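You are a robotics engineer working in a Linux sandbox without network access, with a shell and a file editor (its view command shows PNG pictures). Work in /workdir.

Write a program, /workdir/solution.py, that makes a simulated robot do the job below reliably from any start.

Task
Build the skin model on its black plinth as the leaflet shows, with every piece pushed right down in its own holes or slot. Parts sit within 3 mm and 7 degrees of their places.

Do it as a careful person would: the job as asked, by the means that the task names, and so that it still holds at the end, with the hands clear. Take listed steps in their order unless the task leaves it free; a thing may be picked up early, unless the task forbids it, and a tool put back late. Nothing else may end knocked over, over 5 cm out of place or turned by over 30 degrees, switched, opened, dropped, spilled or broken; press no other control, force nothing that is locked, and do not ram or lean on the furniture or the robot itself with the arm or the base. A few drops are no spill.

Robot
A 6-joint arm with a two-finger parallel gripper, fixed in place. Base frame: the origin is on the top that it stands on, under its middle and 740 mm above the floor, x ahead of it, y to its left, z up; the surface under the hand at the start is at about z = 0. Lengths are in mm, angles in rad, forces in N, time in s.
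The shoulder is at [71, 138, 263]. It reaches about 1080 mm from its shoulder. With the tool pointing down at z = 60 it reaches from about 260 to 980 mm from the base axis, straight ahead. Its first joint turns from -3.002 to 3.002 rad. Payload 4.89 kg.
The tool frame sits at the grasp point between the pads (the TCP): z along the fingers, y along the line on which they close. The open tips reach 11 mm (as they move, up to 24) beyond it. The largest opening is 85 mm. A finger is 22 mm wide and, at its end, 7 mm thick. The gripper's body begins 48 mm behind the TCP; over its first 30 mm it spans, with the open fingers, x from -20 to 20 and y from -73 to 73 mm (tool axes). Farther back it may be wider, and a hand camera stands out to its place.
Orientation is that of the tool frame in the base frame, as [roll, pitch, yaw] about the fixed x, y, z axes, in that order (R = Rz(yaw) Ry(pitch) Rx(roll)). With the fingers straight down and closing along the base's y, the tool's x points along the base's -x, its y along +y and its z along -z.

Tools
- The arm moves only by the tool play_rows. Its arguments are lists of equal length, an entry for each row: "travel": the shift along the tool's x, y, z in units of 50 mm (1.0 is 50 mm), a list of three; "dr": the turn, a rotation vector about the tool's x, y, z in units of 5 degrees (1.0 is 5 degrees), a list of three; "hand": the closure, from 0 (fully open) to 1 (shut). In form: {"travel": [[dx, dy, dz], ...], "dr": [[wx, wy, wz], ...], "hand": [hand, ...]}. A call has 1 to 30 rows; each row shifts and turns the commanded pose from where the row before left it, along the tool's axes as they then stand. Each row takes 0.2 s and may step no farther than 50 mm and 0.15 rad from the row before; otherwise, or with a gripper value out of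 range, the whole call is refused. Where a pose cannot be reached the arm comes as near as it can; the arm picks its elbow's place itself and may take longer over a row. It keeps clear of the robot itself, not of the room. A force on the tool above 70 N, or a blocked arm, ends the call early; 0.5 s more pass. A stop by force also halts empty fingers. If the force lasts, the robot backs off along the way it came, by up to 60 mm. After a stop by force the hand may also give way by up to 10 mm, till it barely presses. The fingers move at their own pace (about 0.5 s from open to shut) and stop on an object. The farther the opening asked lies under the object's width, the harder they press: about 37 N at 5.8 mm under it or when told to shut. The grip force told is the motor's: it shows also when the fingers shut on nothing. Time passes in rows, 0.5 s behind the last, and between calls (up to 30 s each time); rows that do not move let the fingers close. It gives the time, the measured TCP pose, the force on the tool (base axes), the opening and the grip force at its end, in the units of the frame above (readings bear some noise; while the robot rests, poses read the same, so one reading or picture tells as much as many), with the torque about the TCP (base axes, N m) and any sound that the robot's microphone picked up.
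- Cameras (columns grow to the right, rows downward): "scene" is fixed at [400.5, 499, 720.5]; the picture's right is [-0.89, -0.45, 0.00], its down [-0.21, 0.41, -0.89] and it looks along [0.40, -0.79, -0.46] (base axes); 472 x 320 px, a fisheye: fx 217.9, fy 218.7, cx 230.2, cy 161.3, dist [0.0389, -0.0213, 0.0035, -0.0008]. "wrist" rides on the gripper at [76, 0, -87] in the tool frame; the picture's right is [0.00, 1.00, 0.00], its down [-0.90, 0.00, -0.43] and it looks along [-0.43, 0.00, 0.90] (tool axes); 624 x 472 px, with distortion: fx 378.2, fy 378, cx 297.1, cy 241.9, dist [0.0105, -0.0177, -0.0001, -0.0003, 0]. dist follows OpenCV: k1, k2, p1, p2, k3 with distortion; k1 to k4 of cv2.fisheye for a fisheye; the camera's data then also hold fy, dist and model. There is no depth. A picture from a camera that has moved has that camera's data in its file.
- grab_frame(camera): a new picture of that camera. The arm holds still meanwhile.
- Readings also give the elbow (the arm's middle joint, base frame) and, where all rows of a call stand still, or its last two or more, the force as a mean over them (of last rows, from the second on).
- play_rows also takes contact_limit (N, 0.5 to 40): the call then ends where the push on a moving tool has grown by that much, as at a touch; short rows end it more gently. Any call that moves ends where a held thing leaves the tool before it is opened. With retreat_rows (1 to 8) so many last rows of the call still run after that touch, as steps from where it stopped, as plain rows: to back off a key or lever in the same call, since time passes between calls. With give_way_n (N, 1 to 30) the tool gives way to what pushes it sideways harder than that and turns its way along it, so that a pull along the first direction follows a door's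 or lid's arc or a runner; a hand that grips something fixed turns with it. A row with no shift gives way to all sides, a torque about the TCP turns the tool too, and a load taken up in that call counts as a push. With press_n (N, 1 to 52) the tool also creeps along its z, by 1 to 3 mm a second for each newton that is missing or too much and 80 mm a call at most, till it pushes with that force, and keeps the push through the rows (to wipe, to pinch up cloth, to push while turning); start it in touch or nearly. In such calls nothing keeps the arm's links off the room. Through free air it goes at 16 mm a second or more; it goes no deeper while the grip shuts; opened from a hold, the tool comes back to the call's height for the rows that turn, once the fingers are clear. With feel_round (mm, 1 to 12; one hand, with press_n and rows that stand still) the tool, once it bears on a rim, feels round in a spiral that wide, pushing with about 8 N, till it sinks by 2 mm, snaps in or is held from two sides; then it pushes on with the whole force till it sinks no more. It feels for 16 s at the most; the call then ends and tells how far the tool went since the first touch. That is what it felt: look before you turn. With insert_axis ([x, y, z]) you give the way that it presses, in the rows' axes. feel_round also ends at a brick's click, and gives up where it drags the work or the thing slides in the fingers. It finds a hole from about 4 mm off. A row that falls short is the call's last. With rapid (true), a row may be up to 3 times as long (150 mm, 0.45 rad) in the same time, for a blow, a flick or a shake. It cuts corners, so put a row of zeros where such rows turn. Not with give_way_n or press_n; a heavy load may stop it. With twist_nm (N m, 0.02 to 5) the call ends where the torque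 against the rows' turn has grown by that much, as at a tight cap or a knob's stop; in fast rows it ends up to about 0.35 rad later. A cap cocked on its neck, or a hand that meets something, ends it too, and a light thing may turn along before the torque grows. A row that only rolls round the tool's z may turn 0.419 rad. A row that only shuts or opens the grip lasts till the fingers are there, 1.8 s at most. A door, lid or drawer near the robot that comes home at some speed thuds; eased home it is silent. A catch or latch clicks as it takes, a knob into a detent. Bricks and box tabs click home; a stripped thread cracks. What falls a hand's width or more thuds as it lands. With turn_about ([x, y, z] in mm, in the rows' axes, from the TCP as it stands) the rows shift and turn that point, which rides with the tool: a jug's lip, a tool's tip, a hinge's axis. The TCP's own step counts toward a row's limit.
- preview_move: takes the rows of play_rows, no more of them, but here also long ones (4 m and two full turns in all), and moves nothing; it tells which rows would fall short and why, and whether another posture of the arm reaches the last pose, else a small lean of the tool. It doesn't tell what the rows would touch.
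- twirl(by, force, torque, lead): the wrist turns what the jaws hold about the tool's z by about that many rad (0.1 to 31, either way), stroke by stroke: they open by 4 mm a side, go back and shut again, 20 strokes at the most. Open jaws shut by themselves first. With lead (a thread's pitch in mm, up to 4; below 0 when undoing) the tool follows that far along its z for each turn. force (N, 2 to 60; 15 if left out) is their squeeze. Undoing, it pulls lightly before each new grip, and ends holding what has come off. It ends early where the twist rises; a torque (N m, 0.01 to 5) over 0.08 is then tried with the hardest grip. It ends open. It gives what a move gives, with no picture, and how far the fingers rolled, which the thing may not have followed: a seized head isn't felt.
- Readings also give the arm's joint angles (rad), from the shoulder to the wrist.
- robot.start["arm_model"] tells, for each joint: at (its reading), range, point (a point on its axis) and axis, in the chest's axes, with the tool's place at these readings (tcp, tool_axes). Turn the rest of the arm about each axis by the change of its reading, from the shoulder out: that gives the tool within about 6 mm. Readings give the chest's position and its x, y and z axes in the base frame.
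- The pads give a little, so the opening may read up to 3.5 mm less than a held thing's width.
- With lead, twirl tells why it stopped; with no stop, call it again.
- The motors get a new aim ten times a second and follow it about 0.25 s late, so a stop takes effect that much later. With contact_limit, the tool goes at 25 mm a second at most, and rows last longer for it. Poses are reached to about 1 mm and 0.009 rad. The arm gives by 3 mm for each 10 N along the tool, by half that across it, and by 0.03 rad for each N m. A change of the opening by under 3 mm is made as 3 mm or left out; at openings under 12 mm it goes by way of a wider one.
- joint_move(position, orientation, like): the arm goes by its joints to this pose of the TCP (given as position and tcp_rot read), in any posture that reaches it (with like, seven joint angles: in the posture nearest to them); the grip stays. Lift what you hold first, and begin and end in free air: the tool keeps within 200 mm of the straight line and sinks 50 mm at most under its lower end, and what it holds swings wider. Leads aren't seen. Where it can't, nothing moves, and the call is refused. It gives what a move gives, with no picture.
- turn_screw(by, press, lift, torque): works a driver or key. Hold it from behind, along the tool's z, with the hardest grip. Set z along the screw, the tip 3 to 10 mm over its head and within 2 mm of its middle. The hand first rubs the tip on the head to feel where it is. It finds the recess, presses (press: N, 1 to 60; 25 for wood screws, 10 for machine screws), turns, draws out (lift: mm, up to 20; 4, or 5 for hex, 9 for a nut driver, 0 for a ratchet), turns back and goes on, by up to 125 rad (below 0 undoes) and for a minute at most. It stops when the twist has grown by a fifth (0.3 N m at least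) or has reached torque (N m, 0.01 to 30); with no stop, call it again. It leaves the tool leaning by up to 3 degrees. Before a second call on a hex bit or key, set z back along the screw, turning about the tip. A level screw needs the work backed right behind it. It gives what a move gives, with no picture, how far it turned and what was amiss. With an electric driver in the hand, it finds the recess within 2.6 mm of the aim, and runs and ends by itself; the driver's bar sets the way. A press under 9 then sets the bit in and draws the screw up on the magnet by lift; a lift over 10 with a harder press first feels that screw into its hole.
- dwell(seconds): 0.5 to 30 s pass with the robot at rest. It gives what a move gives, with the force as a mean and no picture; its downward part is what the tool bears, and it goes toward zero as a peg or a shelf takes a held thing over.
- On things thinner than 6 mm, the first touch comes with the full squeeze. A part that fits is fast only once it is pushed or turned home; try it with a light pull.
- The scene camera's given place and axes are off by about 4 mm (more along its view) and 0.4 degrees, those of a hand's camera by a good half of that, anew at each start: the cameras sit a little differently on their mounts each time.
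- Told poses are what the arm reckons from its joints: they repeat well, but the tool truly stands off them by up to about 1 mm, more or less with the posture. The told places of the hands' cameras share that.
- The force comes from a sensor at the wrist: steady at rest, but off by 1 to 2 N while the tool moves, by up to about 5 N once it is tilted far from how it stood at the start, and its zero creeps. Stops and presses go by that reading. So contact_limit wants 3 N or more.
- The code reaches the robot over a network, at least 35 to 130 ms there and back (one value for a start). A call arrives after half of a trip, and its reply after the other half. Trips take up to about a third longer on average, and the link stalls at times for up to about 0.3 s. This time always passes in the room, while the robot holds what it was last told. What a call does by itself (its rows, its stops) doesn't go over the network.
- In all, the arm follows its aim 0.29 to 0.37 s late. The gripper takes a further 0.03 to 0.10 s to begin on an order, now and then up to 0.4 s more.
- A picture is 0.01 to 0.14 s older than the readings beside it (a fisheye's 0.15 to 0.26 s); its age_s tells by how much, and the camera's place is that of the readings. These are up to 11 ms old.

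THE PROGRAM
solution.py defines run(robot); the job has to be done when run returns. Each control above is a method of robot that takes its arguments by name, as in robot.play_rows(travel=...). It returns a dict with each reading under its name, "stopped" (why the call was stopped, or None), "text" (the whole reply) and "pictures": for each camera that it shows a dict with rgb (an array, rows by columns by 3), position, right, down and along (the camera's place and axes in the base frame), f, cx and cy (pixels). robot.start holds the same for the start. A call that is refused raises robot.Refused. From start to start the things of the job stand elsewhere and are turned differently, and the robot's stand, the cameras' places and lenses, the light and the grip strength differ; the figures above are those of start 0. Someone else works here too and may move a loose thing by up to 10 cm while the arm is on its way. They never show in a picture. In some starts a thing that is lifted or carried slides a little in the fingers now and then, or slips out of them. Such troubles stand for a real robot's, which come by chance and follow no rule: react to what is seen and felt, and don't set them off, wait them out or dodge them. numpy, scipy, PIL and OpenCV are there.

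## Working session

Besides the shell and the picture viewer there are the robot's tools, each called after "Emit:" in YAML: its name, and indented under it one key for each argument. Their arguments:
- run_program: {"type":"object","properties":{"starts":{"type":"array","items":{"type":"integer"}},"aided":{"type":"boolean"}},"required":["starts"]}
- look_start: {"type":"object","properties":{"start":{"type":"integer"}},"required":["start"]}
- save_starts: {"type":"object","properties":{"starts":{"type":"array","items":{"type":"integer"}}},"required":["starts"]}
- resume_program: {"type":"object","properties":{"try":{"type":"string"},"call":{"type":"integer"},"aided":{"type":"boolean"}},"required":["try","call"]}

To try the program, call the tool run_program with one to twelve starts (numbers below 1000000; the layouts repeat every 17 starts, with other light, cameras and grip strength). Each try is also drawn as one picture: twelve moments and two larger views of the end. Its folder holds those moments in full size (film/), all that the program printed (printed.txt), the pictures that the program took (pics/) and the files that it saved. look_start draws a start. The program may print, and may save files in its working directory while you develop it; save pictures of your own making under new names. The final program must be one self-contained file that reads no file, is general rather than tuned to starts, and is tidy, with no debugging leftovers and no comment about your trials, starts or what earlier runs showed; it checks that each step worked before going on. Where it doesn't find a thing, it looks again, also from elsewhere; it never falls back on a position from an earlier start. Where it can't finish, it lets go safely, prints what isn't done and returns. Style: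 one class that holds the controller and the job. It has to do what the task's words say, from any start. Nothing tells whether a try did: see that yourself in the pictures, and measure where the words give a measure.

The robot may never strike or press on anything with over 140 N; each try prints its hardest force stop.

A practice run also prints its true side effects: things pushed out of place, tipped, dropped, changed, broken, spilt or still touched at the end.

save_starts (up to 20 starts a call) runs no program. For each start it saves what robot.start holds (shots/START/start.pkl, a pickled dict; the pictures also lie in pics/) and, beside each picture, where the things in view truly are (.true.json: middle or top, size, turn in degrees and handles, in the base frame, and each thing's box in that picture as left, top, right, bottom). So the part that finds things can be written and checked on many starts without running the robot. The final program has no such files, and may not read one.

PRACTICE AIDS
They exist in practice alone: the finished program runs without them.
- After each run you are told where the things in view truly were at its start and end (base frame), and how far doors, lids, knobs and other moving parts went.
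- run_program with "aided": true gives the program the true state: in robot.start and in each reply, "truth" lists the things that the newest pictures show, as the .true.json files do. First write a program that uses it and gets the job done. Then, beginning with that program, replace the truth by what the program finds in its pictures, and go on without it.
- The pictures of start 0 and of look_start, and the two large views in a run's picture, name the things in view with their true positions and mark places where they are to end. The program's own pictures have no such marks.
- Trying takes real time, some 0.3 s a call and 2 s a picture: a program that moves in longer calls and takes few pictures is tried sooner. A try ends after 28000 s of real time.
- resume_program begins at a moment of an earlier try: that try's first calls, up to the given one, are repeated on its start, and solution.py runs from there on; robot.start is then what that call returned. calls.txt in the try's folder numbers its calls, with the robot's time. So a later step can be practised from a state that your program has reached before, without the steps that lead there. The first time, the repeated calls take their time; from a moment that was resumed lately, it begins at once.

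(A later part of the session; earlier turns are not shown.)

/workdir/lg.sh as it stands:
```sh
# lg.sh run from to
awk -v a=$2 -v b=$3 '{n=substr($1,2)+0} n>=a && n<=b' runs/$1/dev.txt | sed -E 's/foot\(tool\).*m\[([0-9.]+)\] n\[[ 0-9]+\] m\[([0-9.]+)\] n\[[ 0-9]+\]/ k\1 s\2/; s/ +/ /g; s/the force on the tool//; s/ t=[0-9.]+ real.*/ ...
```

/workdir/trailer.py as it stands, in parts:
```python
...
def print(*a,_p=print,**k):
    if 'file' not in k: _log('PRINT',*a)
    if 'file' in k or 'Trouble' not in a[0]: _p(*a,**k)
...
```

```bash
cd /workdir; sh lg.sh 019_start24 0 66 150 | grep -E "fat layer|plinth"; sh lg.sh 019_start24 208 250 150 | grep -v weigh
```

```text
[9] search plinth True [526.4 -35.6 49.4] yaw 137.3 tilt 0.0 best 0.45 
[17] search fat layer True [ 293.9 -183.6 12.7] yaw -134.1 tilt 176.3 best 0.47 (3s)
[50] confirm plinth True v20 [528.2 -37.8 49. ] yaw 135.4 tilt 0.0 d[-0.43 0.15 0.43] r[-0.01 0.01 -0.08] m[0.97 0.89] n[260 239] 
[54] confirm fat layer False v22 [ 260.3 -150.3 6.5] yaw -133.6 tilt 0.0 d[-0. 0. 0.] r[-0. -0. 0.] m[0.07 0.14] n[132 124] 
[61] search fat layer True [ 296.9 -183.5 19. ] yaw 45.5 tilt 0.0 best 0.95 (3s)
[65] confirm fat layer True v27 [ 297.1 -183.8 19.2] yaw 45.6 tilt 0.0 d[-0.08 -0.33 0.2 ] r[0. 0. 0.07] m[0.92 0.88 0.96 0.94] n[150 122 141 150] 
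[65] height_over_seat fat layer inf v27 mid [ 61.8 245.3 -13.3] ERR [0.1 0.2 0.2] tilt 0/0
[208] check_hold vein ERR [ 0.4 -0.4 -1.5] tilt 0/0 -> ERR [ 0.4 -0.4 -1.5] tilt 0/0 v53 gap 54.0 k 0.97 s 0.53 
[208] confirm fat layer True v53 [511.8 -53. 33.4] yaw 135.6 tilt 0.0 d[0.47 1.24 0.76] r[-0. -0. -0.58] m[1.] n[34] 
[212] settle [-0.27 -0.65 0.32] [ 0.1 -0.33 0.19] (5s)
[214] rows {'contact_limit': 6.0} z 82.9 F [-0.6, -0.2, -0.8] gap 54.0 | row 4:  changed by [ 0.4 -0.3 -8. ]
[214] lower left 11.3 F [-0.6 -0.2 -0.8] (3s)
[215] rows {'press_n': 12, 'feel_round': 4} z 72.0 F [-9.9, 7.2, 7.3] gap 54.0 | [ 4.4 3.1 -10.9]
[217] rows {'press_n': 20} z 71.9 F [-12.9, 5.7, 20.2] gap 54.0 | [ 0. -0.1 -0.2]
[220] release vein d[ 1.07 5.03 -0.37] r[-0.07 1.15 -1.56] (6s)
[224] confirm vein True v55 [438.4 25.8 49.9] yaw -46.0 tilt 0.0 d[-0.64 -0.11 -0.47] r[ 0.09 -1.15 0. ] m[0.99 0.95] n[57 56] 
[224] confirm fat layer False v55 [511.8 -53. 33.4] yaw 135.6 tilt 0.0 d[-0. 0. 0.] r[-0. -0. -0.] m[0.44 0.35] n[46 33] 
[228] confirm plinth True v57 [526.2 -38.1 48.8] yaw 135.1 tilt 0.0 d[ 1.48 0.05 -0.14] r[-0. 0. 0.22] m[0.92 0.95] n[225 220] 
[228] height_over_seat vein inf v57 mid [-1.8 -5.4 -0.7] ERR [-0.6 0.8 -1.1] tilt 0/0
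[231] confirm vein True v58 [438.3 25.9 49.5] yaw -46.0 tilt 0.0 d[-0.18 -0.01 -0.38] r[ 0. 0. -0.03] m[0.97 0.98 0.96 0.86] n[62 57 56 53] 
[234] settle [-0.42 0.28 0.33] [-0. -0.12 0.09] 
[236] lower left -0.2 F [-0.4 -0.1 -0.4] 
[237] grasp vein gap 54.0 lean 10 cost 1.9 tool [ 2.9 0. 38.1] yaw 180.0 tilt 170.0 (15s)
[243] check_hold vein ERR [-0.2 1. -1.2] tilt 0/0 -> ERR [-0.2 1. -1.2] tilt 0/0 v59 gap 54.0 k 0.79 s 0.90 
[243] confirm fat layer True v59 [512.9 -51.6 33.3] yaw 134.1 tilt 0.0 d[-1.21 -1.81 0.11] r[ 0. -0. -1.69] m[0.93] n[57] 
[245] settle [-0.13 -0.49 0.43] [ 0.06 -0.23 -0.1 ] 
[247] lower left 1.0 F [-0.3 0.3 1.1] (4s)
[248] rows {'press_n': 20} z 73.4 F [-4.0, 1.7, 17.8] gap 54.0 | [ 0.3 -0.2 -0.1]
```

```bash
cd /workdir; sh lg.sh 019_start27 106 168 140 | grep -vE "weigh|settle|height"; sh lg.sh 019_start27 318 362 140 | grep -vE "weigh|settle"; grep -h -B1 feel_round runs/01[89]_*/dev.txt | grep feel | sed -E 's/.*\| +//' | python3 -c "
import sys,numpy as np
a=np.array([[float(x) for x in l.strip()[1:-1].split()] for l in sys.stdin if l.startswith('[')]); print(len(a)); print([(round(float(np.hypot(*r[:2])),1),float(r[2])) for r in a])"
```

```text
[106] confirm epidermis layer True v30 [ 426.3 -284.9 9.8] yaw 45.1 tilt 0.0 d[ 0.6 0.35 -0.5 ] r[ 0.02 -0.02 -0.05] m[0.89 0.83 0.74 0.8 ] 
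[109] confirm epidermis layer True v31 [ 426.3 -284.8 9.6] yaw 45.2 tilt 0.0 d[ 0.09 0.12 -0.15] r[-0. 0. 0.1] m[0.85 0.7 0.8 0.86] n[211 11
[115] rows {'contact_limit': 5.0} z 28.4 F [-0.1, 0.5, 0.8] gap 61.6 | row 8:  changed by [ 0.5 -0.5 -27. ]
[115] lower left 3.4 F [-0.1 0.5 0.8] 
[117] PRINT Trouble: the fingers missed the epidermis layer.
[121] confirm epidermis layer True v33 [ 426.2 -285. 10.1] yaw 45.1 tilt 0.0 d[-0.21 -0.09 0.43] r[ 0. -0. -0.1] m[0.77 0.87 0.84 0.77] n[17
[124] confirm epidermis layer True v34 [ 425.9 -284.7 10.1] yaw 45.2 tilt 0.0 d[-0.02 0.36 0.01] r[-0. 0. 0.15] m[0.85 0.87 0.7 0.77] n[212 
[127] rows {'contact_limit': 5.0} z 28.2 F [-0.1, -0.2, 0.8] gap 61.6 | row 8:  changed by [ -0.1 -0.1 -26.7]
[127] lower left 2.8 F [-0.1 -0.2 0.8] 
[129] PRINT Trouble: the fingers missed the epidermis layer.
[133] confirm epidermis layer True v36 [ 425.9 -284.8 10.5] yaw 45.1 tilt 0.0 d[-0.03 -0.05 0.41] r[-0. -0. -0.18] m[0.67 0.84 0.86 0.85 0.7
[136] confirm epidermis layer True v37 [ 425.6 -284.6 10.6] yaw 45.3 tilt 0.0 d[-0.1 0.41 0.09] r[-0. 0.01 0.23] m[0.85 0.78 0.78 0.68] n[21
[139] rows {'contact_limit': 5.0} z 27.9 F [0.5, -0.4, 0.6] gap 61.6 | row 8:  changed by [ 0.5 -0.4 -28. ]
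[139] lower left 2.0 F [ 0.5 -0.4 0.6] 
[141] PRINT Trouble: the fingers missed the epidermis layer.
[145] confirm epidermis layer True v39 [ 425.9 -284.5 9.9] yaw 45.2 tilt 0.0 d[ 0.28 -0.18 -0.69] r[-0. -0.01 -0.12] m[0.63 0.76 0.84 0.83 0
[148] confirm epidermis layer True v40 [ 425.7 -284.4 10.1] yaw 45.2 tilt 0.0 d[-0.05 0.22 0.17] r[0. 0. 0.05] m[0.75 0.78 0.76 0.84] n[211 
[151] rows {'contact_limit': 5.0} z 27.9 F [0.3, 0.1, 0.8] gap 61.6 | row 8:  changed by [ 0.9 0.2 -27.8]
[151] lower left 2.5 F [0.3 0.1 0.8] 
[153] PRINT Trouble: the fingers missed the epidermis layer.
[157] confirm epidermis layer True v42 [ 426. -284.5 9.9] yaw 45.2 tilt 0.0 d[ 0.1 -0.28 -0.21] r[ 0. -0. -0.05] m[0.61 0.76 0.85 0.84 0.83]
[160] confirm epidermis layer True v43 [ 425.7 -284.6 10.3] yaw 45.1 tilt 1.0 d[-0.24 0.05 0.45] r[-0.95 0.34 -0.05] m[0.84 0.78 0.76 0.74] 
[164] rows {'contact_limit': 5.0} z 27.3 F [0.3, -0.9, 0.3] gap 61.6 | row 8:  changed by [ 0.4 0.5 -28.4]
[164] lower left 1.7 F [ 0.3 -0.9 0.3] 
[165] grasp epidermis layer gap 56.0 lean 11 cost 2.1 tool [ 1.7 0. 22.3] yaw 180.0 tilt 170.0 (13s)
[320] lower left 0.1 F [ 0. -0.3 0.2] 
[321] grasp nerve ending gap 16.8 lean 0 cost 3.8 tool [ 0. 19.8 26. ] yaw 90.0 tilt 90.0 (15s)
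[327] check_hold nerve ending ERR [ 1.4 -1.1 -1.4] tilt 90/91 -> ERR [ 1.4 -1.1 -1.4] tilt 90/91 v74 gap 16.8 k 0.89 s 0.90 
[329] rows {'contact_limit': 3.5} z 31.4 F [0.6, -0.1, 0.6] gap 16.4 | row 4:  changed by [ 0.1 0. -9.7]
[329] lower left 4.2 F [ 0.6 -0.1 0.6] 
[331] release nerve ending d[-134.85 258.28 -63.84] r[ 89.17 -16.52 -16.12] 
[335] confirm nerve ending False v76 [ 368.7 -228. 11.3] yaw 90.3 tilt 90.3 d[ 0. -0. 0.] r[-0. -0. -0.] m[0.22 0.1 ] n[43 44] 
[342] search nerve ending True [ 370.1 -223.1 11. ] yaw 90.4 tilt 90.0 best 0.76 
[346] confirm nerve ending True v81 [ 369. -222.3 11.5] yaw 89.5 tilt 90.0 d[ 1.1 0.53 -1.03] r[-0. -0.9 0. ] m[0.87 0.86 0.66 0.74] n[45 45
[346] height_over_seat nerve ending inf v81 mid [-136.6 237.7 -83.2] ERR [ 2. -1.3 -1.5] tilt 90/90
[349] confirm nerve ending False v82 [ 369. -222.3 11.5] yaw 89.5 tilt 90.0 d[ 0. 0. -0.] r[0. 0. 0.] m[0.] n[61] 
[349] PRINT Trouble: the nerve ending is no longer where it was.
[354] confirm nerve ending False v84 [ 369. -222.3 11.5] yaw 89.5 tilt 90.0 d[ 0. 0. -0.] r[0. 0. 0.] m[0. 0.] n[43 57] 
[361] search nerve ending True [ 337.4 -163.5 9.9] yaw 68.0 tilt 90.0 best 0.87 
18
[(1.8, -11.9), (2.9, -10.9), (0.6, -78.6), (1.1, -50.1), (4.4, -49.6), (4.7, -3.0), (1.0, -78.7), (3.8, -12.3), (5.2, -11.3), (3.5, -10.7), (5.4, -10.9), (2.3, -11.2), (1.0, -9.8), (11.5, -4.2), (0.7, -10.2), (1.2, -0.5), (0.9, -0.9), (0.9, -0.7)]
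```

```bash
cd /workdir && wc -l src/*.py && cat mkdev.sh && cat ed.py && cat src/a_geometry.py
```

```text
   93 src/a_geometry.py
  261 src/b_shapes.py
   93 src/c_arm.py
  290 src/d_vision.py
  221 src/e_planning.py
  675 src/f_job.py
 1633 total
cd /workdir; cat src/[a-z]_*.py > skin.py; cat skin.py trailer.py > solution.py; python3 -c "import solution" ; wc -l skin.py
def rep(path,a,b,n=1):
    s=open('/workdir/src/'+path).read(); assert s.count(a)>=1,(path,a); assert n!=1 or s.count(a)==1,('many',path,a); open('/workdir/src/'+path,'w').write(s.replace(a,b))
def block(path,start,end,new):
    s=open('/workdir/src/'+path).read(); i=s.index(start); j=s.index(end,i+len(start)) if end else len(s); open('/workdir/src/'+path,'w').write(s[:i]+new+s[j:])
"""Builds the skin model on its plinth, step by step as its leaflet shows.

Every thing has a shape model that is fitted to the wrist camera's pictures. Grasps and paths are
planned round these shapes. Lengths are in mm, forces in N; a pose is a 4 x 4 matrix in the base frame.
"""
from functools import lru_cache, partial
from itertools import product
from types import SimpleNamespace as Record

import cv2
import numpy as np
from scipy.spatial.transform import Rotation

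X, Y, Z = np.eye(3)
DOWN = np.diag([-1.0, 1.0, -1.0])


def changed(record, **fields):
    return Record(**vars(record) | fields)


# ---------------------------------------------------------------- poses

def turn(axis, degrees):
    return Rotation.from_rotvec(np.radians(degrees) * np.asarray(axis, float)).as_matrix()


def pose(position=(0, 0, 0), axes=np.eye(3)):
    result = np.eye(4)
    result[:3, :3], result[:3, 3] = axes, position
    return result


def flat(x, y, z=0.0, yaw=0.0):
    return pose((x, y, z), turn(Z, yaw))


def moved(frame, shift):
    result = frame.copy()
    result[..., :3, 3] += shift
    return result


def carry(frame, points):
    """Points given in a frame, or in a stack of frames, expressed in the parent frame."""
    points = np.asarray(points, float)
    origin = frame[..., :3, 3] if points.ndim == 1 else frame[..., None, :3, 3]
    return points @ np.swapaxes(frame[..., :3, :3], -1, -2) + origin


def inverse(frame):
    return np.linalg.inv(frame)


def twist(start, end):
    """Rotation vector, in base axes, that takes the first pose's axes to the second's."""
    return Rotation.from_matrix(end[:3, :3] @ start[:3, :3].T).as_rotvec()


def stepped(frame, shift, rotation, pivot):
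    axes = Rotation.from_rotvec(rotation).as_matrix()
    return pose(axes @ (frame[:3, 3] - pivot) + pivot + shift, axes @ frame[:3, :3])


def paced(path, step):
    """Poses at even steps along a path of poses, its first left out."""
    moves = [(b[:3, 3] - a[:3, 3], twist(a, b)) for a, b in zip(path, path[1:])]
    lengths = np.array([max(np.linalg.norm(shift) / step, np.linalg.norm(rotation) / 0.14, 1e-6)
                        for shift, rotation in moves])
    ends, poses = np.cumsum(lengths), []
    for along in np.linspace(0, ends[-1], int(np.ceil(ends[-1] - 1e-3)) + 1)[1:]:
        k = min(np.searchsorted(ends, along), len(moves) - 1)
        share = 1 - (ends[k] - along) / lengths[k]
        poses.append(stepped(path[k], share * moves[k][0], share * moves[k][1], path[k][:3, 3]))
    return poses


def unit(vectors):
    return vectors / np.maximum(np.linalg.norm(vectors, axis=-1, keepdims=True), 1e-9)


def angle_between(a, b):
    return np.degrees(np.arccos(np.clip(np.sum(unit(a) * unit(b), axis=-1), -1, 1)))


def heading(frame):
    return np.degrees(np.arctan2(frame[1, 0], frame[0, 0]))


def level(frame):
    return flat(*frame[:3, 3], heading(frame))
```

```bash
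cd /workdir && cat src/b_shapes.py
```

```text
# ---------------------------------------------------------------- shapes
# A shape has solids (for clearance), outlines (convex point sets whose edges are sought in pictures),
# probes (colour samples that pick it out on the table) and, if it is handled, grips.

def box(x, y, low, high, length, width, axes=np.eye(3)):
    half = np.array([length, width, high - low]) / 2
    return Record(frame=pose((x, y, (low + high) / 2), axes), half=half, round=False)


def rod(x, y, low, high, radius, axes=np.eye(3)):
    solid = box(x, y, low, high, 2 * radius, 2 * radius, axes)
    solid.round = True
    return solid


def corners(solid):
    return carry(solid.frame, np.array(list(product((-1, 1), repeat=3))) * solid.half)


def skin(solid, spacing=14.0):
    """Points spread over a solid's surface."""
    grid = np.array(list(product(*(np.linspace(-1, 1, int(2 * h / spacing) + 3) for h in solid.half))))
    grid = grid[np.abs(grid).max(1) == 1]
    if solid.round:
        grid[:, :2] /= np.maximum(np.linalg.norm(grid[:, :2], axis=1, keepdims=True), 1)
    return carry(solid.frame, grid * solid.half)


def lathe(profile, x=0.0, y=0.0, count=24):
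    angles = np.linspace(0, 2 * np.pi, count, endpoint=False)
    return np.array([(x + radius * np.cos(a), y + radius * np.sin(a), z) for radius, z in profile for a in angles])


def patch(x, y, z, length, width, across=2, along=2):
    return np.array([(x + a, y + b, z) for a in np.linspace(-length, length, along) / 2
                     for b in np.linspace(-width, width, across) / 2])


def border(z, length, width, count=6):
    points = patch(0, 0, z, length, width, count, count)
    return points[np.abs(points[:, :2] / (length / 2, width / 2)).max(1) > 0.999]


def outline(points, colour, joined=False, face=None, weight=1.0):
    """Joined outlines make up one silhouette; one that lies in a face is given that face's outward normal."""
    return Record(points=points, colour=colour, joined=joined, face=face, weight=weight)


def grip(frame, width, contact, foci, tilts, depths, shifts=(0,), cost=0.0):
    """Fingers close along a frame's y, on contact points (x, z), with their tips round one of the foci (x, z)."""
    return Record(frame=frame, width=width, contact=np.insert(np.array(contact, float), 1, 0, axis=1),
                  ways=list(product(foci, tilts, depths, shifts)), cost=cost)


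def shape(kind, solids, outlines, probes, grips=(), symmetry=1, colour=None, entry=0.0):
    points = np.vstack([skin(solid) for solid in solids])
    return Record(kind=kind, small=kind in ("plug", "vessel", "hair", "tab"), solids=solids, outlines=outlines,
                  probes=probes, grips=grips, symmetry=symmetry, colour=colour, entry=entry, points=points,
                  middle=(points.min(0) + points.max(0)) / 2, size=np.ptp(points, axis=0))


def layer(colour, length, height, through, blind, entry):
    """A block with holes (x, y, radius) that go right through it, those for the posts first, and blind ones."""
    body = box(0, 0, 0, height, length, 56)
    outlines = [outline(corners(body)[(corners(body) - body.frame[:3, 3]) @ face > 0], "any", face=face, weight=0.5)
                for face in (X, -X, Y, -Y, Z, -Z)]
    outlines += [outline(lathe([(radius, height)], x, y), "shade", face=Z) for x, y, radius in through + blind]
    outlines += [outline(lathe([(radius, 0)], x, y), "shade", face=-Z) for x, y, radius in through]
    probes = [("hole", np.array([(x, y, height) for x, y, _ in through + blind]), 0.6),
              (colour, patch(0, 0, height, length - 16, 36, 3, 7), 0.4),
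              (colour, border(height, length + 24, 80), -0.2)]
    balance, grips = (through[0][0] + through[1][0]) / 4, []
    for (yaw, sign), roll in product(((0, 1), (180, -1)), (0, 90, 180, 270)):
        width, depth = (height, 56) if roll % 180 else (56, height)
        frame = body.frame @ pose(axes=turn(X, roll) @ turn(Z, yaw))
        contact = list(product(sign * np.arange(-70, 41, 2), np.arange(1, depth, 2) - depth / 2))
        grips += [grip(frame, width, contact, [(sign * (balance + offset), depth / 2)], range(-60, 61, 10),
                       (9, 12, 16, 22), cost=(offset / 20) ** 2) for offset in ((0, 20) if roll else (0, -10, 10, 20, 32))]
    return shape("layer", [body], outlines, probes, grips, 1, colour, entry)


def blob_probes(colour, ring):
    return [(colour, lathe([(4, 0)], count=6), 1.0), (colour, lathe([(ring, 0)], count=12), -0.8)]


def plug(colour, profile):
    """A round piece on a single peg."""
    top, radius = profile[-1][1], max(r for r, _ in profile)
    waist = [z for r, z in profile if r == radius]
    outlines = [outline(lathe(profile), colour, True), outline(lathe([(2.9, 0), (3.8, 1), (3.8, 12)]), colour, True)]
    spine = np.arange(waist[0], waist[-1] + 0.1, 0.5)
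    foci = [(0, z) for z in np.linspace(waist[0] + 2, waist[-1] - 2, 2 if top < 30 else 3)]
    grips = [grip(pose(), 2 * radius, [(0, z) for z in spine], foci, range(-180, 180, 15), (2, 5, 8, 12), (-6, 0, 6))]
    return shape("plug", [rod(0, 0, 12, top, radius), rod(0, 0, 0, 12, 3.8)], outlines, blob_probes(colour, 32),
                 grips, 24, colour, 12.0)


TUBE = np.array([0, 0, 21.5])


def vessel(colour):
    lying = turn(X, 90)
    rail = box(0, 0, 12, 16, 10, 44)
    outlines = [outline(carry(pose(TUBE, lying), lathe([(7.5, -27), (7.5, 27)])), colour, True),
                outline(corners(rail), colour, True)]
    outlines += [outline(lathe([(2, 0), (2.5, 1), (2.5, 12)], 0, y), colour, True) for y in (-14, 14)]
    solids = [rod(0, 0, -5.5, 48.5, 7.5, lying), rail, rod(0, -14, 0, 12, 2.6), rod(0, 14, 0, 12, 2.6)]
    grips = [grip(pose(), 54, lathe([(6, 0)])[:, :2] + (0, 21.5), [(0, 21.5)], range(-180, 180, 10), (-2, 1, 4, 7),
                  (-5, 0, 5)),
             grip(flat(0, 0, 0, 90), 15, [(x, 21.5) for x in range(-26, 27)], [(x, 21.5) for x in (-10, 0, 10)],
                  range(-45, 46, 15), (3, 6), cost=4.0)]
    return shape("vessel", solids, outlines, blob_probes(colour, 45), grips, 2, colour, 12.0)


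def hair():
    outlines = [outline(lathe([(3.9, 10), (4, 86), (2.8, 96), (0.8, 106)]), "hair", True)]
    grips = [grip(pose(), 8, [(0, z) for z in range(56, 87)], [(0, 76)], range(-90, 91, 15), (2, 6, 11, 16),
                  (-8, -4, 0, 4, 8))]
    return shape("hair", [rod(0, 0, 0, 106, 4)], outlines, blob_probes("hair", 70), grips, 24, "hair", 54.0)


def tab(colour):
    solids = [box(0, 0, 15, 36, 46, 6), box(0, 0, 0, 15, 16, 6)]
    grips = [grip(flat(0, 0, 0, 90), 46, list(product((-2, 2), range(16, 36))), [(0, 27)], range(-90, 91, 10), (-3, 0, 3, 6, 9),
                  (-5, 0, 5)),
             grip(pose(), 6, list(product(range(-22, 23, 2), range(16, 36, 2))), [(0, 27)], range(-60, 61, 15), (2, 8),
                  cost=2.0)]
    return shape("tab", solids, [outline(corners(solid), colour, True) for solid in solids],
                 blob_probes(colour, 40), grips, 2, colour, 12.0)


PLINTH_TOP, SLOT_TOP, POST_TOP = 18.0, 30.0, 99.0
SLOTS, SLOT_ROW = (-78.0, 12.0, 90.0), -45.0
POSTS, POST_ROW = (-113.0, -41.0), 35.0


def plinth():
    slab = box(0, 0, 0, PLINTH_TOP, 280, 125)
    solids = [slab] + [rod(x, POST_ROW, PLINTH_TOP, POST_TOP, 3.8) for x in POSTS]
    solids += [box(x, SLOT_ROW, PLINTH_TOP, SLOT_TOP, 26, 16) for x in SLOTS]
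    outlines = [outline(corners(box(0, 0, -2, PLINTH_TOP - 1.5, 279, 124.2)), "shade", weight=0.4)]
    for x in SLOTS:
        outlines += [outline(patch(x, SLOT_ROW, SLOT_TOP, 25.8, 16), "light", face=Z),
                     outline(patch(x, SLOT_ROW, SLOT_TOP, 17, 6.9), "shade", face=Z)]
    probes = [("grey", patch(0, 10, 12, 260, 85, 4, 8), 0.4), ("grey", patch(0, -45, 12, 260, 24, 2, 4), 0.2),
              ("grey", border(12, 305, 150), -0.4), ("glint", np.array([(x, SLOT_ROW, SLOT_TOP) for x in SLOTS]), 0.4)]
    return shape("plinth", solids, outlines, probes)


def tray_solids(length, width):
    solids = [box(0, 0, 0, 4, length, width)]
    solids += [box(0, side * (width / 2 - 2), 0, 14, length, 4) for side in (-1, 1)]
    return solids + [box(side * (length / 2 - 2), 0, 0, 14, 4, width) for side in (-1, 1)]


def tray_outline(length, width, colour):
    rim = [lathe([(10, 2), (10, 13)], x, y, 12) for x, y, _ in patch(0, 0, 0, length - 21, width - 21)]
    return outline(np.vstack(rim), colour)


HAIR_RACK, TAB_RACK = [(x, 75, 4) for x in (-70, -35, 0)], [(x, 32, 4) for x in (-70, -5, 60)]


def parts_tray():
    racks = [box(0, -15, 4, 18, 180, 36), box(58.5, -72, 4, 18.5, 75, 56), box(-35, 75, 4, 36, 110, 30)]
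    solids = tray_solids(220, 220) + racks + [box(x, y, 4, 15, 27, 16.5) for x, y, _ in TAB_RACK]
    outlines = [tray_outline(220, 220, "teal")] + [outline(corners(rack), "grey") for rack in racks]
    probes = [("teal", patch(-45, -70, 10, 90, 50, 3, 4), 0.4), ("teal", patch(65, 78, 10, 60, 36, 2, 3), 0.3),
              ("teal", border(10, 208, 208), 0.3), ("teal", border(10, 250, 250), -0.4),
              ("teal", np.vstack([patch(0, -15, 18, 160, 16, 2, 5), patch(58, -72, 18, 50, 36)]), -0.4)]
    return shape("tray", solids, outlines, probes)


def layer_tray():
    probes = [("grey", border(10, 268, 238, 9), 1.0), ("grey", border(10, 304, 274, 9), -1.0)]
    return shape("tray", tray_solids(280, 250), [tray_outline(280, 250, "grey")], probes)


def leaflet():
    board = box(0, -19.5, -20, 285, 420, 4, turn(X, -29.7))
    solids = [board, box(0, 10, 0, 4, 420, 175)]
    solids += [box(x, y, 0, top, 4, 40) for x in (-126, 126) for y, top in ((-20, 130), (20, 160), (65, 120))]
    probes = [("white", carry(board.frame, patch(0, 0, h, 390, 0, 1, 9)), 0.25) for h in (-138, -50, 50, 138)]
    probes += [("white", patch(0, -115, 0, 390, 0, 1, 9), -0.4)]
    probes += [("white", carry(board.frame, patch(0, 0, h, 460, 0, 1, 2)), -0.2) for h in (-138, 0, 138)]
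    grips = [grip(board.frame @ flat(0, 0, 0, yaw), 4, list(product(range(-99, 100, 3), range(110, 152, 3))),
                  [(x, 152.5) for x in (0, -40, 40, -80, 80)], (0, -20, 20), (22,)) for yaw in (0, 180)]
    return shape("leaflet", solids, [outline(corners(board), "white")], probes, grips)


def catalogue():
    """The shape of each thing, by name."""
    def holes(middle, *rows):
        return [(x - middle, y, radius) for xs, y, radius in rows for x in xs]

    posts, hairs = (POSTS, 14, 4.2), ((-105, -78, -51), -13, 4.6)
    shapes = {
        "leaflet": leaflet(), "plinth": plinth(), "parts tray": parts_tray(), "layer tray": layer_tray(),
        "fat layer": layer("yellow", 250, 30, holes(0, posts), holes(0, ((75, 108), 14, 3.1), ((75, 108), -14, 3.1)), 81.0),
        "dermis layer": layer("pink", 175, 40, holes(-37.5, posts, hairs), holes(-37.5, ((-7, 35), -13, 4.1), ((14,), 11, 4.1)), 51.0),
        "epidermis layer": layer("beige", 95, 14, holes(-77.5, posts, hairs, ((-77,), 14, 4.1)), [], 11.0),
        "artery": vessel("red"), "vein": vessel("blue"),
        "nerve ending": plug("green", [(8.4, 12), (8.4, 34), (7.3, 36.6), (5, 38.4), (1, 39)]),
        "oil gland": plug("orange", [(6, 12), (8.2, 14.5), (8.2, 33.3), (6.5, 35.8), (3, 36)]),
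        "sweat gland": plug("purple", [(8.1, 12.5), (8.1, 33.2), (6, 36), (2.5, 38)]),
        "mole": plug("brown", [(8.5, 12), (8.5, 20.5), (7.3, 23), (4, 24.6), (1, 25)]),
        "epidermis tab": tab("beige"), "dermis tab": tab("pink"), "fat tab": tab("yellow")}
    return shapes | dict.fromkeys(STEPS[5], hair())


# The leaflet's steps. Each piece has a carrier, and the place of its foot in the carrier's frame.
STEPS = [
    {"fat layer": ("plinth", (0, POST_ROW - 14, PLINTH_TOP))},
    {"dermis layer": ("plinth", (-37.5, POST_ROW - 14, PLINTH_TOP + 30))},
    {"epidermis layer": ("plinth", (-77.5, POST_ROW - 14, PLINTH_TOP + 70))},
    {"artery": ("fat layer", (75, 0, 18)), "vein": ("fat layer", (108, 0, 18))},
    {"mole": ("epidermis layer", (0.5, 14, 2)), "oil gland": ("dermis layer", (30.5, -13, 28)),
     "nerve ending": ("dermis layer", (51.5, 11, 28)), "sweat gland": ("dermis layer", (72.5, -13, 28))},
    {"first hair": ("epidermis layer", (-27.5, -13, -40)), "second hair": ("epidermis layer", (-0.5, -13, -40)),
     "third hair": ("epidermis layer", (26.5, -13, -40))},
    {name: ("plinth", (x, SLOT_ROW, PLINTH_TOP)) for name, x in zip(("epidermis tab", "dermis tab", "fat tab"), SLOTS)}]
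SEATS = {name: seat for step in STEPS for name, seat in step.items()}


def solids_at(form, frame):
    return [Record(frame=frame @ solid.frame, half=solid.half, round=solid.round) for solid in form.solids]


def clearance(points, radii, solids, limit=30.0):
    """Distance, up to limit, from each sphere to the nearest solid."""
    cloud = points.reshape(-1, 3).astype(np.float32)
    reach = limit + np.max(radii)
    distance = np.full(len(cloud), reach, np.float32)
    low, high = cloud.min(0) - reach, cloud.max(0) + reach
    for solid in solids:
        centre, axes = solid.frame[:3, 3].astype(np.float32), solid.frame[:3, :3].astype(np.float32)
        extent = np.abs(axes) @ solid.half
        if np.any(centre + extent < low) or np.any(centre - extent > high):
            continue
        x, y, z = np.abs(axes.T @ (cloud - centre).T)
        half = solid.half.astype(np.float32)
        excess = [np.hypot(x, y) - half[0], z - half[2]] if solid.round else [x - half[0], y - half[1], z - half[2]]
        outside = np.sqrt(sum(np.maximum(e, 0) ** 2 for e in excess))
        distance = np.minimum(distance, outside + np.minimum(np.maximum.reduce(excess), 0))
    return np.minimum(distance.reshape(points.shape[:-1]) - radii, limit)


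def in_sight(eyes, points, solids):
    """Whether the line from each point to its eye passes all solids, taken as boxes."""
    eyes, points = np.broadcast_arrays(eyes, points)
    if not solids or not points.size:
        return np.ones(points.shape[:-1], bool)
    frames, half = inverse(np.array([s.frame for s in solids])), np.array([s.half for s in solids])[:, None]
    start = carry(frames, points.reshape(-1, 3))
    way = carry(frames, eyes.reshape(-1, 3)) - start
    way = np.where(np.abs(way) < 1e-6, 1e-6, way)
    a, b = (-half - start) / way, (half - start) / way
    enter, leave = np.minimum(a, b).max(-1), np.maximum(a, b).min(-1)
    return ~np.any((enter < leave) & (leave > 0.01) & (enter < 1), 0).reshape(points.shape[:-1])
```

```bash
cd /workdir && cat src/c_arm.py
```

```text
# ---------------------------------------------------------------- the arm

ROOT = np.array([60.0, 0.0, 263.0])
SIDE, UPPER, FORE, WRIST, HAND = 135.0, 425.0, 392.0, 100.0, 242.0
JOINT_LOW = np.array([-1.8, -1.5, 0.22, -1.05, 0.35, -2.98])
JOINT_HIGH = np.array([2.0, 1.85, 2.75, 4.65, 2.8, 2.98])
OPEN = 85.0
CAMERA_PLACE = np.array([76.0, 0.0, -87.0])
SHOULDER = rod(0, 105, -105, 105, 60, turn(X, 90))


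def spare_travel(joints):
    """How far the joints are from their ends, and the upper arm from leaning back into the robot's body."""
    leaning = joints[..., 1] - np.interp(joints[..., 0], (0.2, 0.45, 1.2, 2.0), (-1.0, -0.38, -0.25, 0.02))
    return np.minimum(np.minimum(joints - JOINT_LOW, JOINT_HIGH - joints).min(-1), 3 * leaning)


def joints_for(tools):
    """Joint angles (elbow up) for a stack of tool poses, and whether each is reached."""
    x, z = tools[..., :3, 0], tools[..., :3, 2]
    centre = tools[..., :3, 3] - HAND * z - ROOT
    radius = np.maximum(np.hypot(centre[..., 0], centre[..., 1]), SIDE)
    base = np.arctan2(centre[..., 1], centre[..., 0]) - np.arcsin(SIDE / radius)
    out = np.stack([np.cos(base), np.sin(base), 0 * base], -1)
    side = np.cross(Z, out)
    back = unit(np.cross(side, z))
    wrist = centre + WRIST * back
    ahead, up = np.sum(wrist * out, -1), wrist[..., 2]
    elbow = np.arccos(np.clip((ahead ** 2 + up ** 2 - UPPER ** 2 - FORE ** 2) / (2 * UPPER * FORE), -1, 1))
    shoulder = np.arctan2(ahead, up) - np.arctan2(FORE * np.sin(elbow), UPPER + FORE * np.cos(elbow))
    pitch = shoulder + elbow - np.arctan2(back[..., 2], -np.sum(back * out, -1))
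    lean = np.arccos(np.clip(np.sum(side * z, -1), -1, 1))
    roll = np.arctan2(np.sum(np.cross(back, x) * z, -1), np.sum(back * x, -1))
    joints = np.stack([base, shoulder, elbow, (pitch + 1.35) % (2 * np.pi) - 1.35, lean, roll], -1)
    return joints, (spare_travel(joints) > 0) & (radius > SIDE + 60)


def arm_at(joints):
    """Tool poses, and spheres (centres, radii) round the links, for a stack of joint angles."""
    base, shoulder, elbow, pitch, lean, roll = (joints[:, k, None] for k in range(6))
    out = np.cos(base) * X + np.sin(base) * Y
    side = np.cross(Z, out)
    bend = ROOT + UPPER * (np.sin(shoulder) * out + np.cos(shoulder) * Z)
    wrist = bend + FORE * (np.sin(shoulder + elbow) * out + np.cos(shoulder + elbow) * Z)
    back = -np.cos(shoulder + elbow - pitch) * out + np.sin(shoulder + elbow - pitch) * Z
    centre = wrist + SIDE * side - WRIST * back
    z = np.cos(lean) * side + np.sin(lean) * np.cross(back, side)
    x = np.cos(roll) * back + np.sin(roll) * np.cross(z, back)
    tools = np.tile(np.eye(4), (len(joints), 1, 1))
    tools[:, :3] = np.stack([x, np.cross(z, x), z, centre + HAND * z], -1)
    links = [(ROOT + (bend - ROOT) / 5 + SIDE * side, bend + SIDE * side, 10, 52),
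             (bend - 10 * side, bend + 160 * side, 4, 62), (bend, wrist, 10, 46),
             (wrist - 25 * side, wrist + 100 * side, 4, 45), (centre + 125 * back, centre, 4, 45),
             (centre - 25 * z, centre + 115 * z, 6, 42)]
    centres = np.stack([a + (b - a) * k / (count - 1) for a, b, count, _ in links for k in range(count)], 1)
    return tools, centres, np.array([radius for _, _, count, radius in links for _ in range(count)], float)


def tip_reach(gap):
    """How far the finger tips stand beyond the TCP at an opening."""
    return np.sqrt(57.15 ** 2 - (gap / 2 - 6) ** 2) - 32.3


@lru_cache(64)
def hand_spheres(gap):
    """Spheres (centres, radii) in the tool frame round the fingers, their links, the body and the camera."""
    pad, tip = gap / 2, tip_reach(gap)
    finger = [(x, pad + y, tip - z, 1) for x in (-10, -5, 0, 5, 10) for y in (1, 6) for z in (1, 5)]
    finger += [(x, pad + 3.5, tip - z, 3.5) for x in (-7.5, 7.5) for z in range(9, 38, 5)]
    finger += [(x, pad + 6, tip - z, 6) for x in (-3.5, 3.5) for z in range(14, 40, 6)]
    knee = np.array([pad + 24.5, tip - 50])
    knuckle = np.array([55 + 9 * gap / OPEN, -65 - 20 * (gap / OPEN) ** 2])
    hinge = np.array([pad + 7.5, tip - 44])
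    for a, b, count, half_width, radius in ((hinge, knee, 3, 7, 7.5), (knee, knuckle, 6, 7, 9),
                                           (hinge, np.array([13, -77]), 4, 12, 7.5)):
        finger += [(x, *(a + (b - a) * k / (count - 1)), radius)
                   for k in range(count) for x in (-half_width, half_width)]
    finger += [(0, 12, -68, 21), (0, 32, -82, 21)]
    body = [(0, 0, -122, 41), (-45, 10, -92, 19), (-45, -10, -92, 19), (-45, 0, -110, 21),
            (48, 0, -116, 12), (80, 8, -99, 21), (80, -8, -99, 21)]
    spheres = np.vstack([finger, np.array(finger) * (1, -1, 1, 1), body])
    return spheres[:, :3], spheres[:, 3]


def hand_outline(gap):
    """Convex blocks, in the tool frame, that cover the fingers as the wrist camera sees them."""
    pad, tip = gap / 2, tip_reach(gap)
    profiles = [(10, [(pad, tip - 1), (pad + 6, tip - 1), (pad + 12, tip - 10), (pad + 12, tip - 45), (pad, tip - 45)]),
                (15, [(pad + 1, tip - 38), (pad + 30, tip - 42), (75, -75), (pad + 1, -75)])]
    return [np.array([(x, sign * y, z) for x in (-half, half) for y, z in profile])
            for half, profile in profiles for sign in (1, -1)]
```

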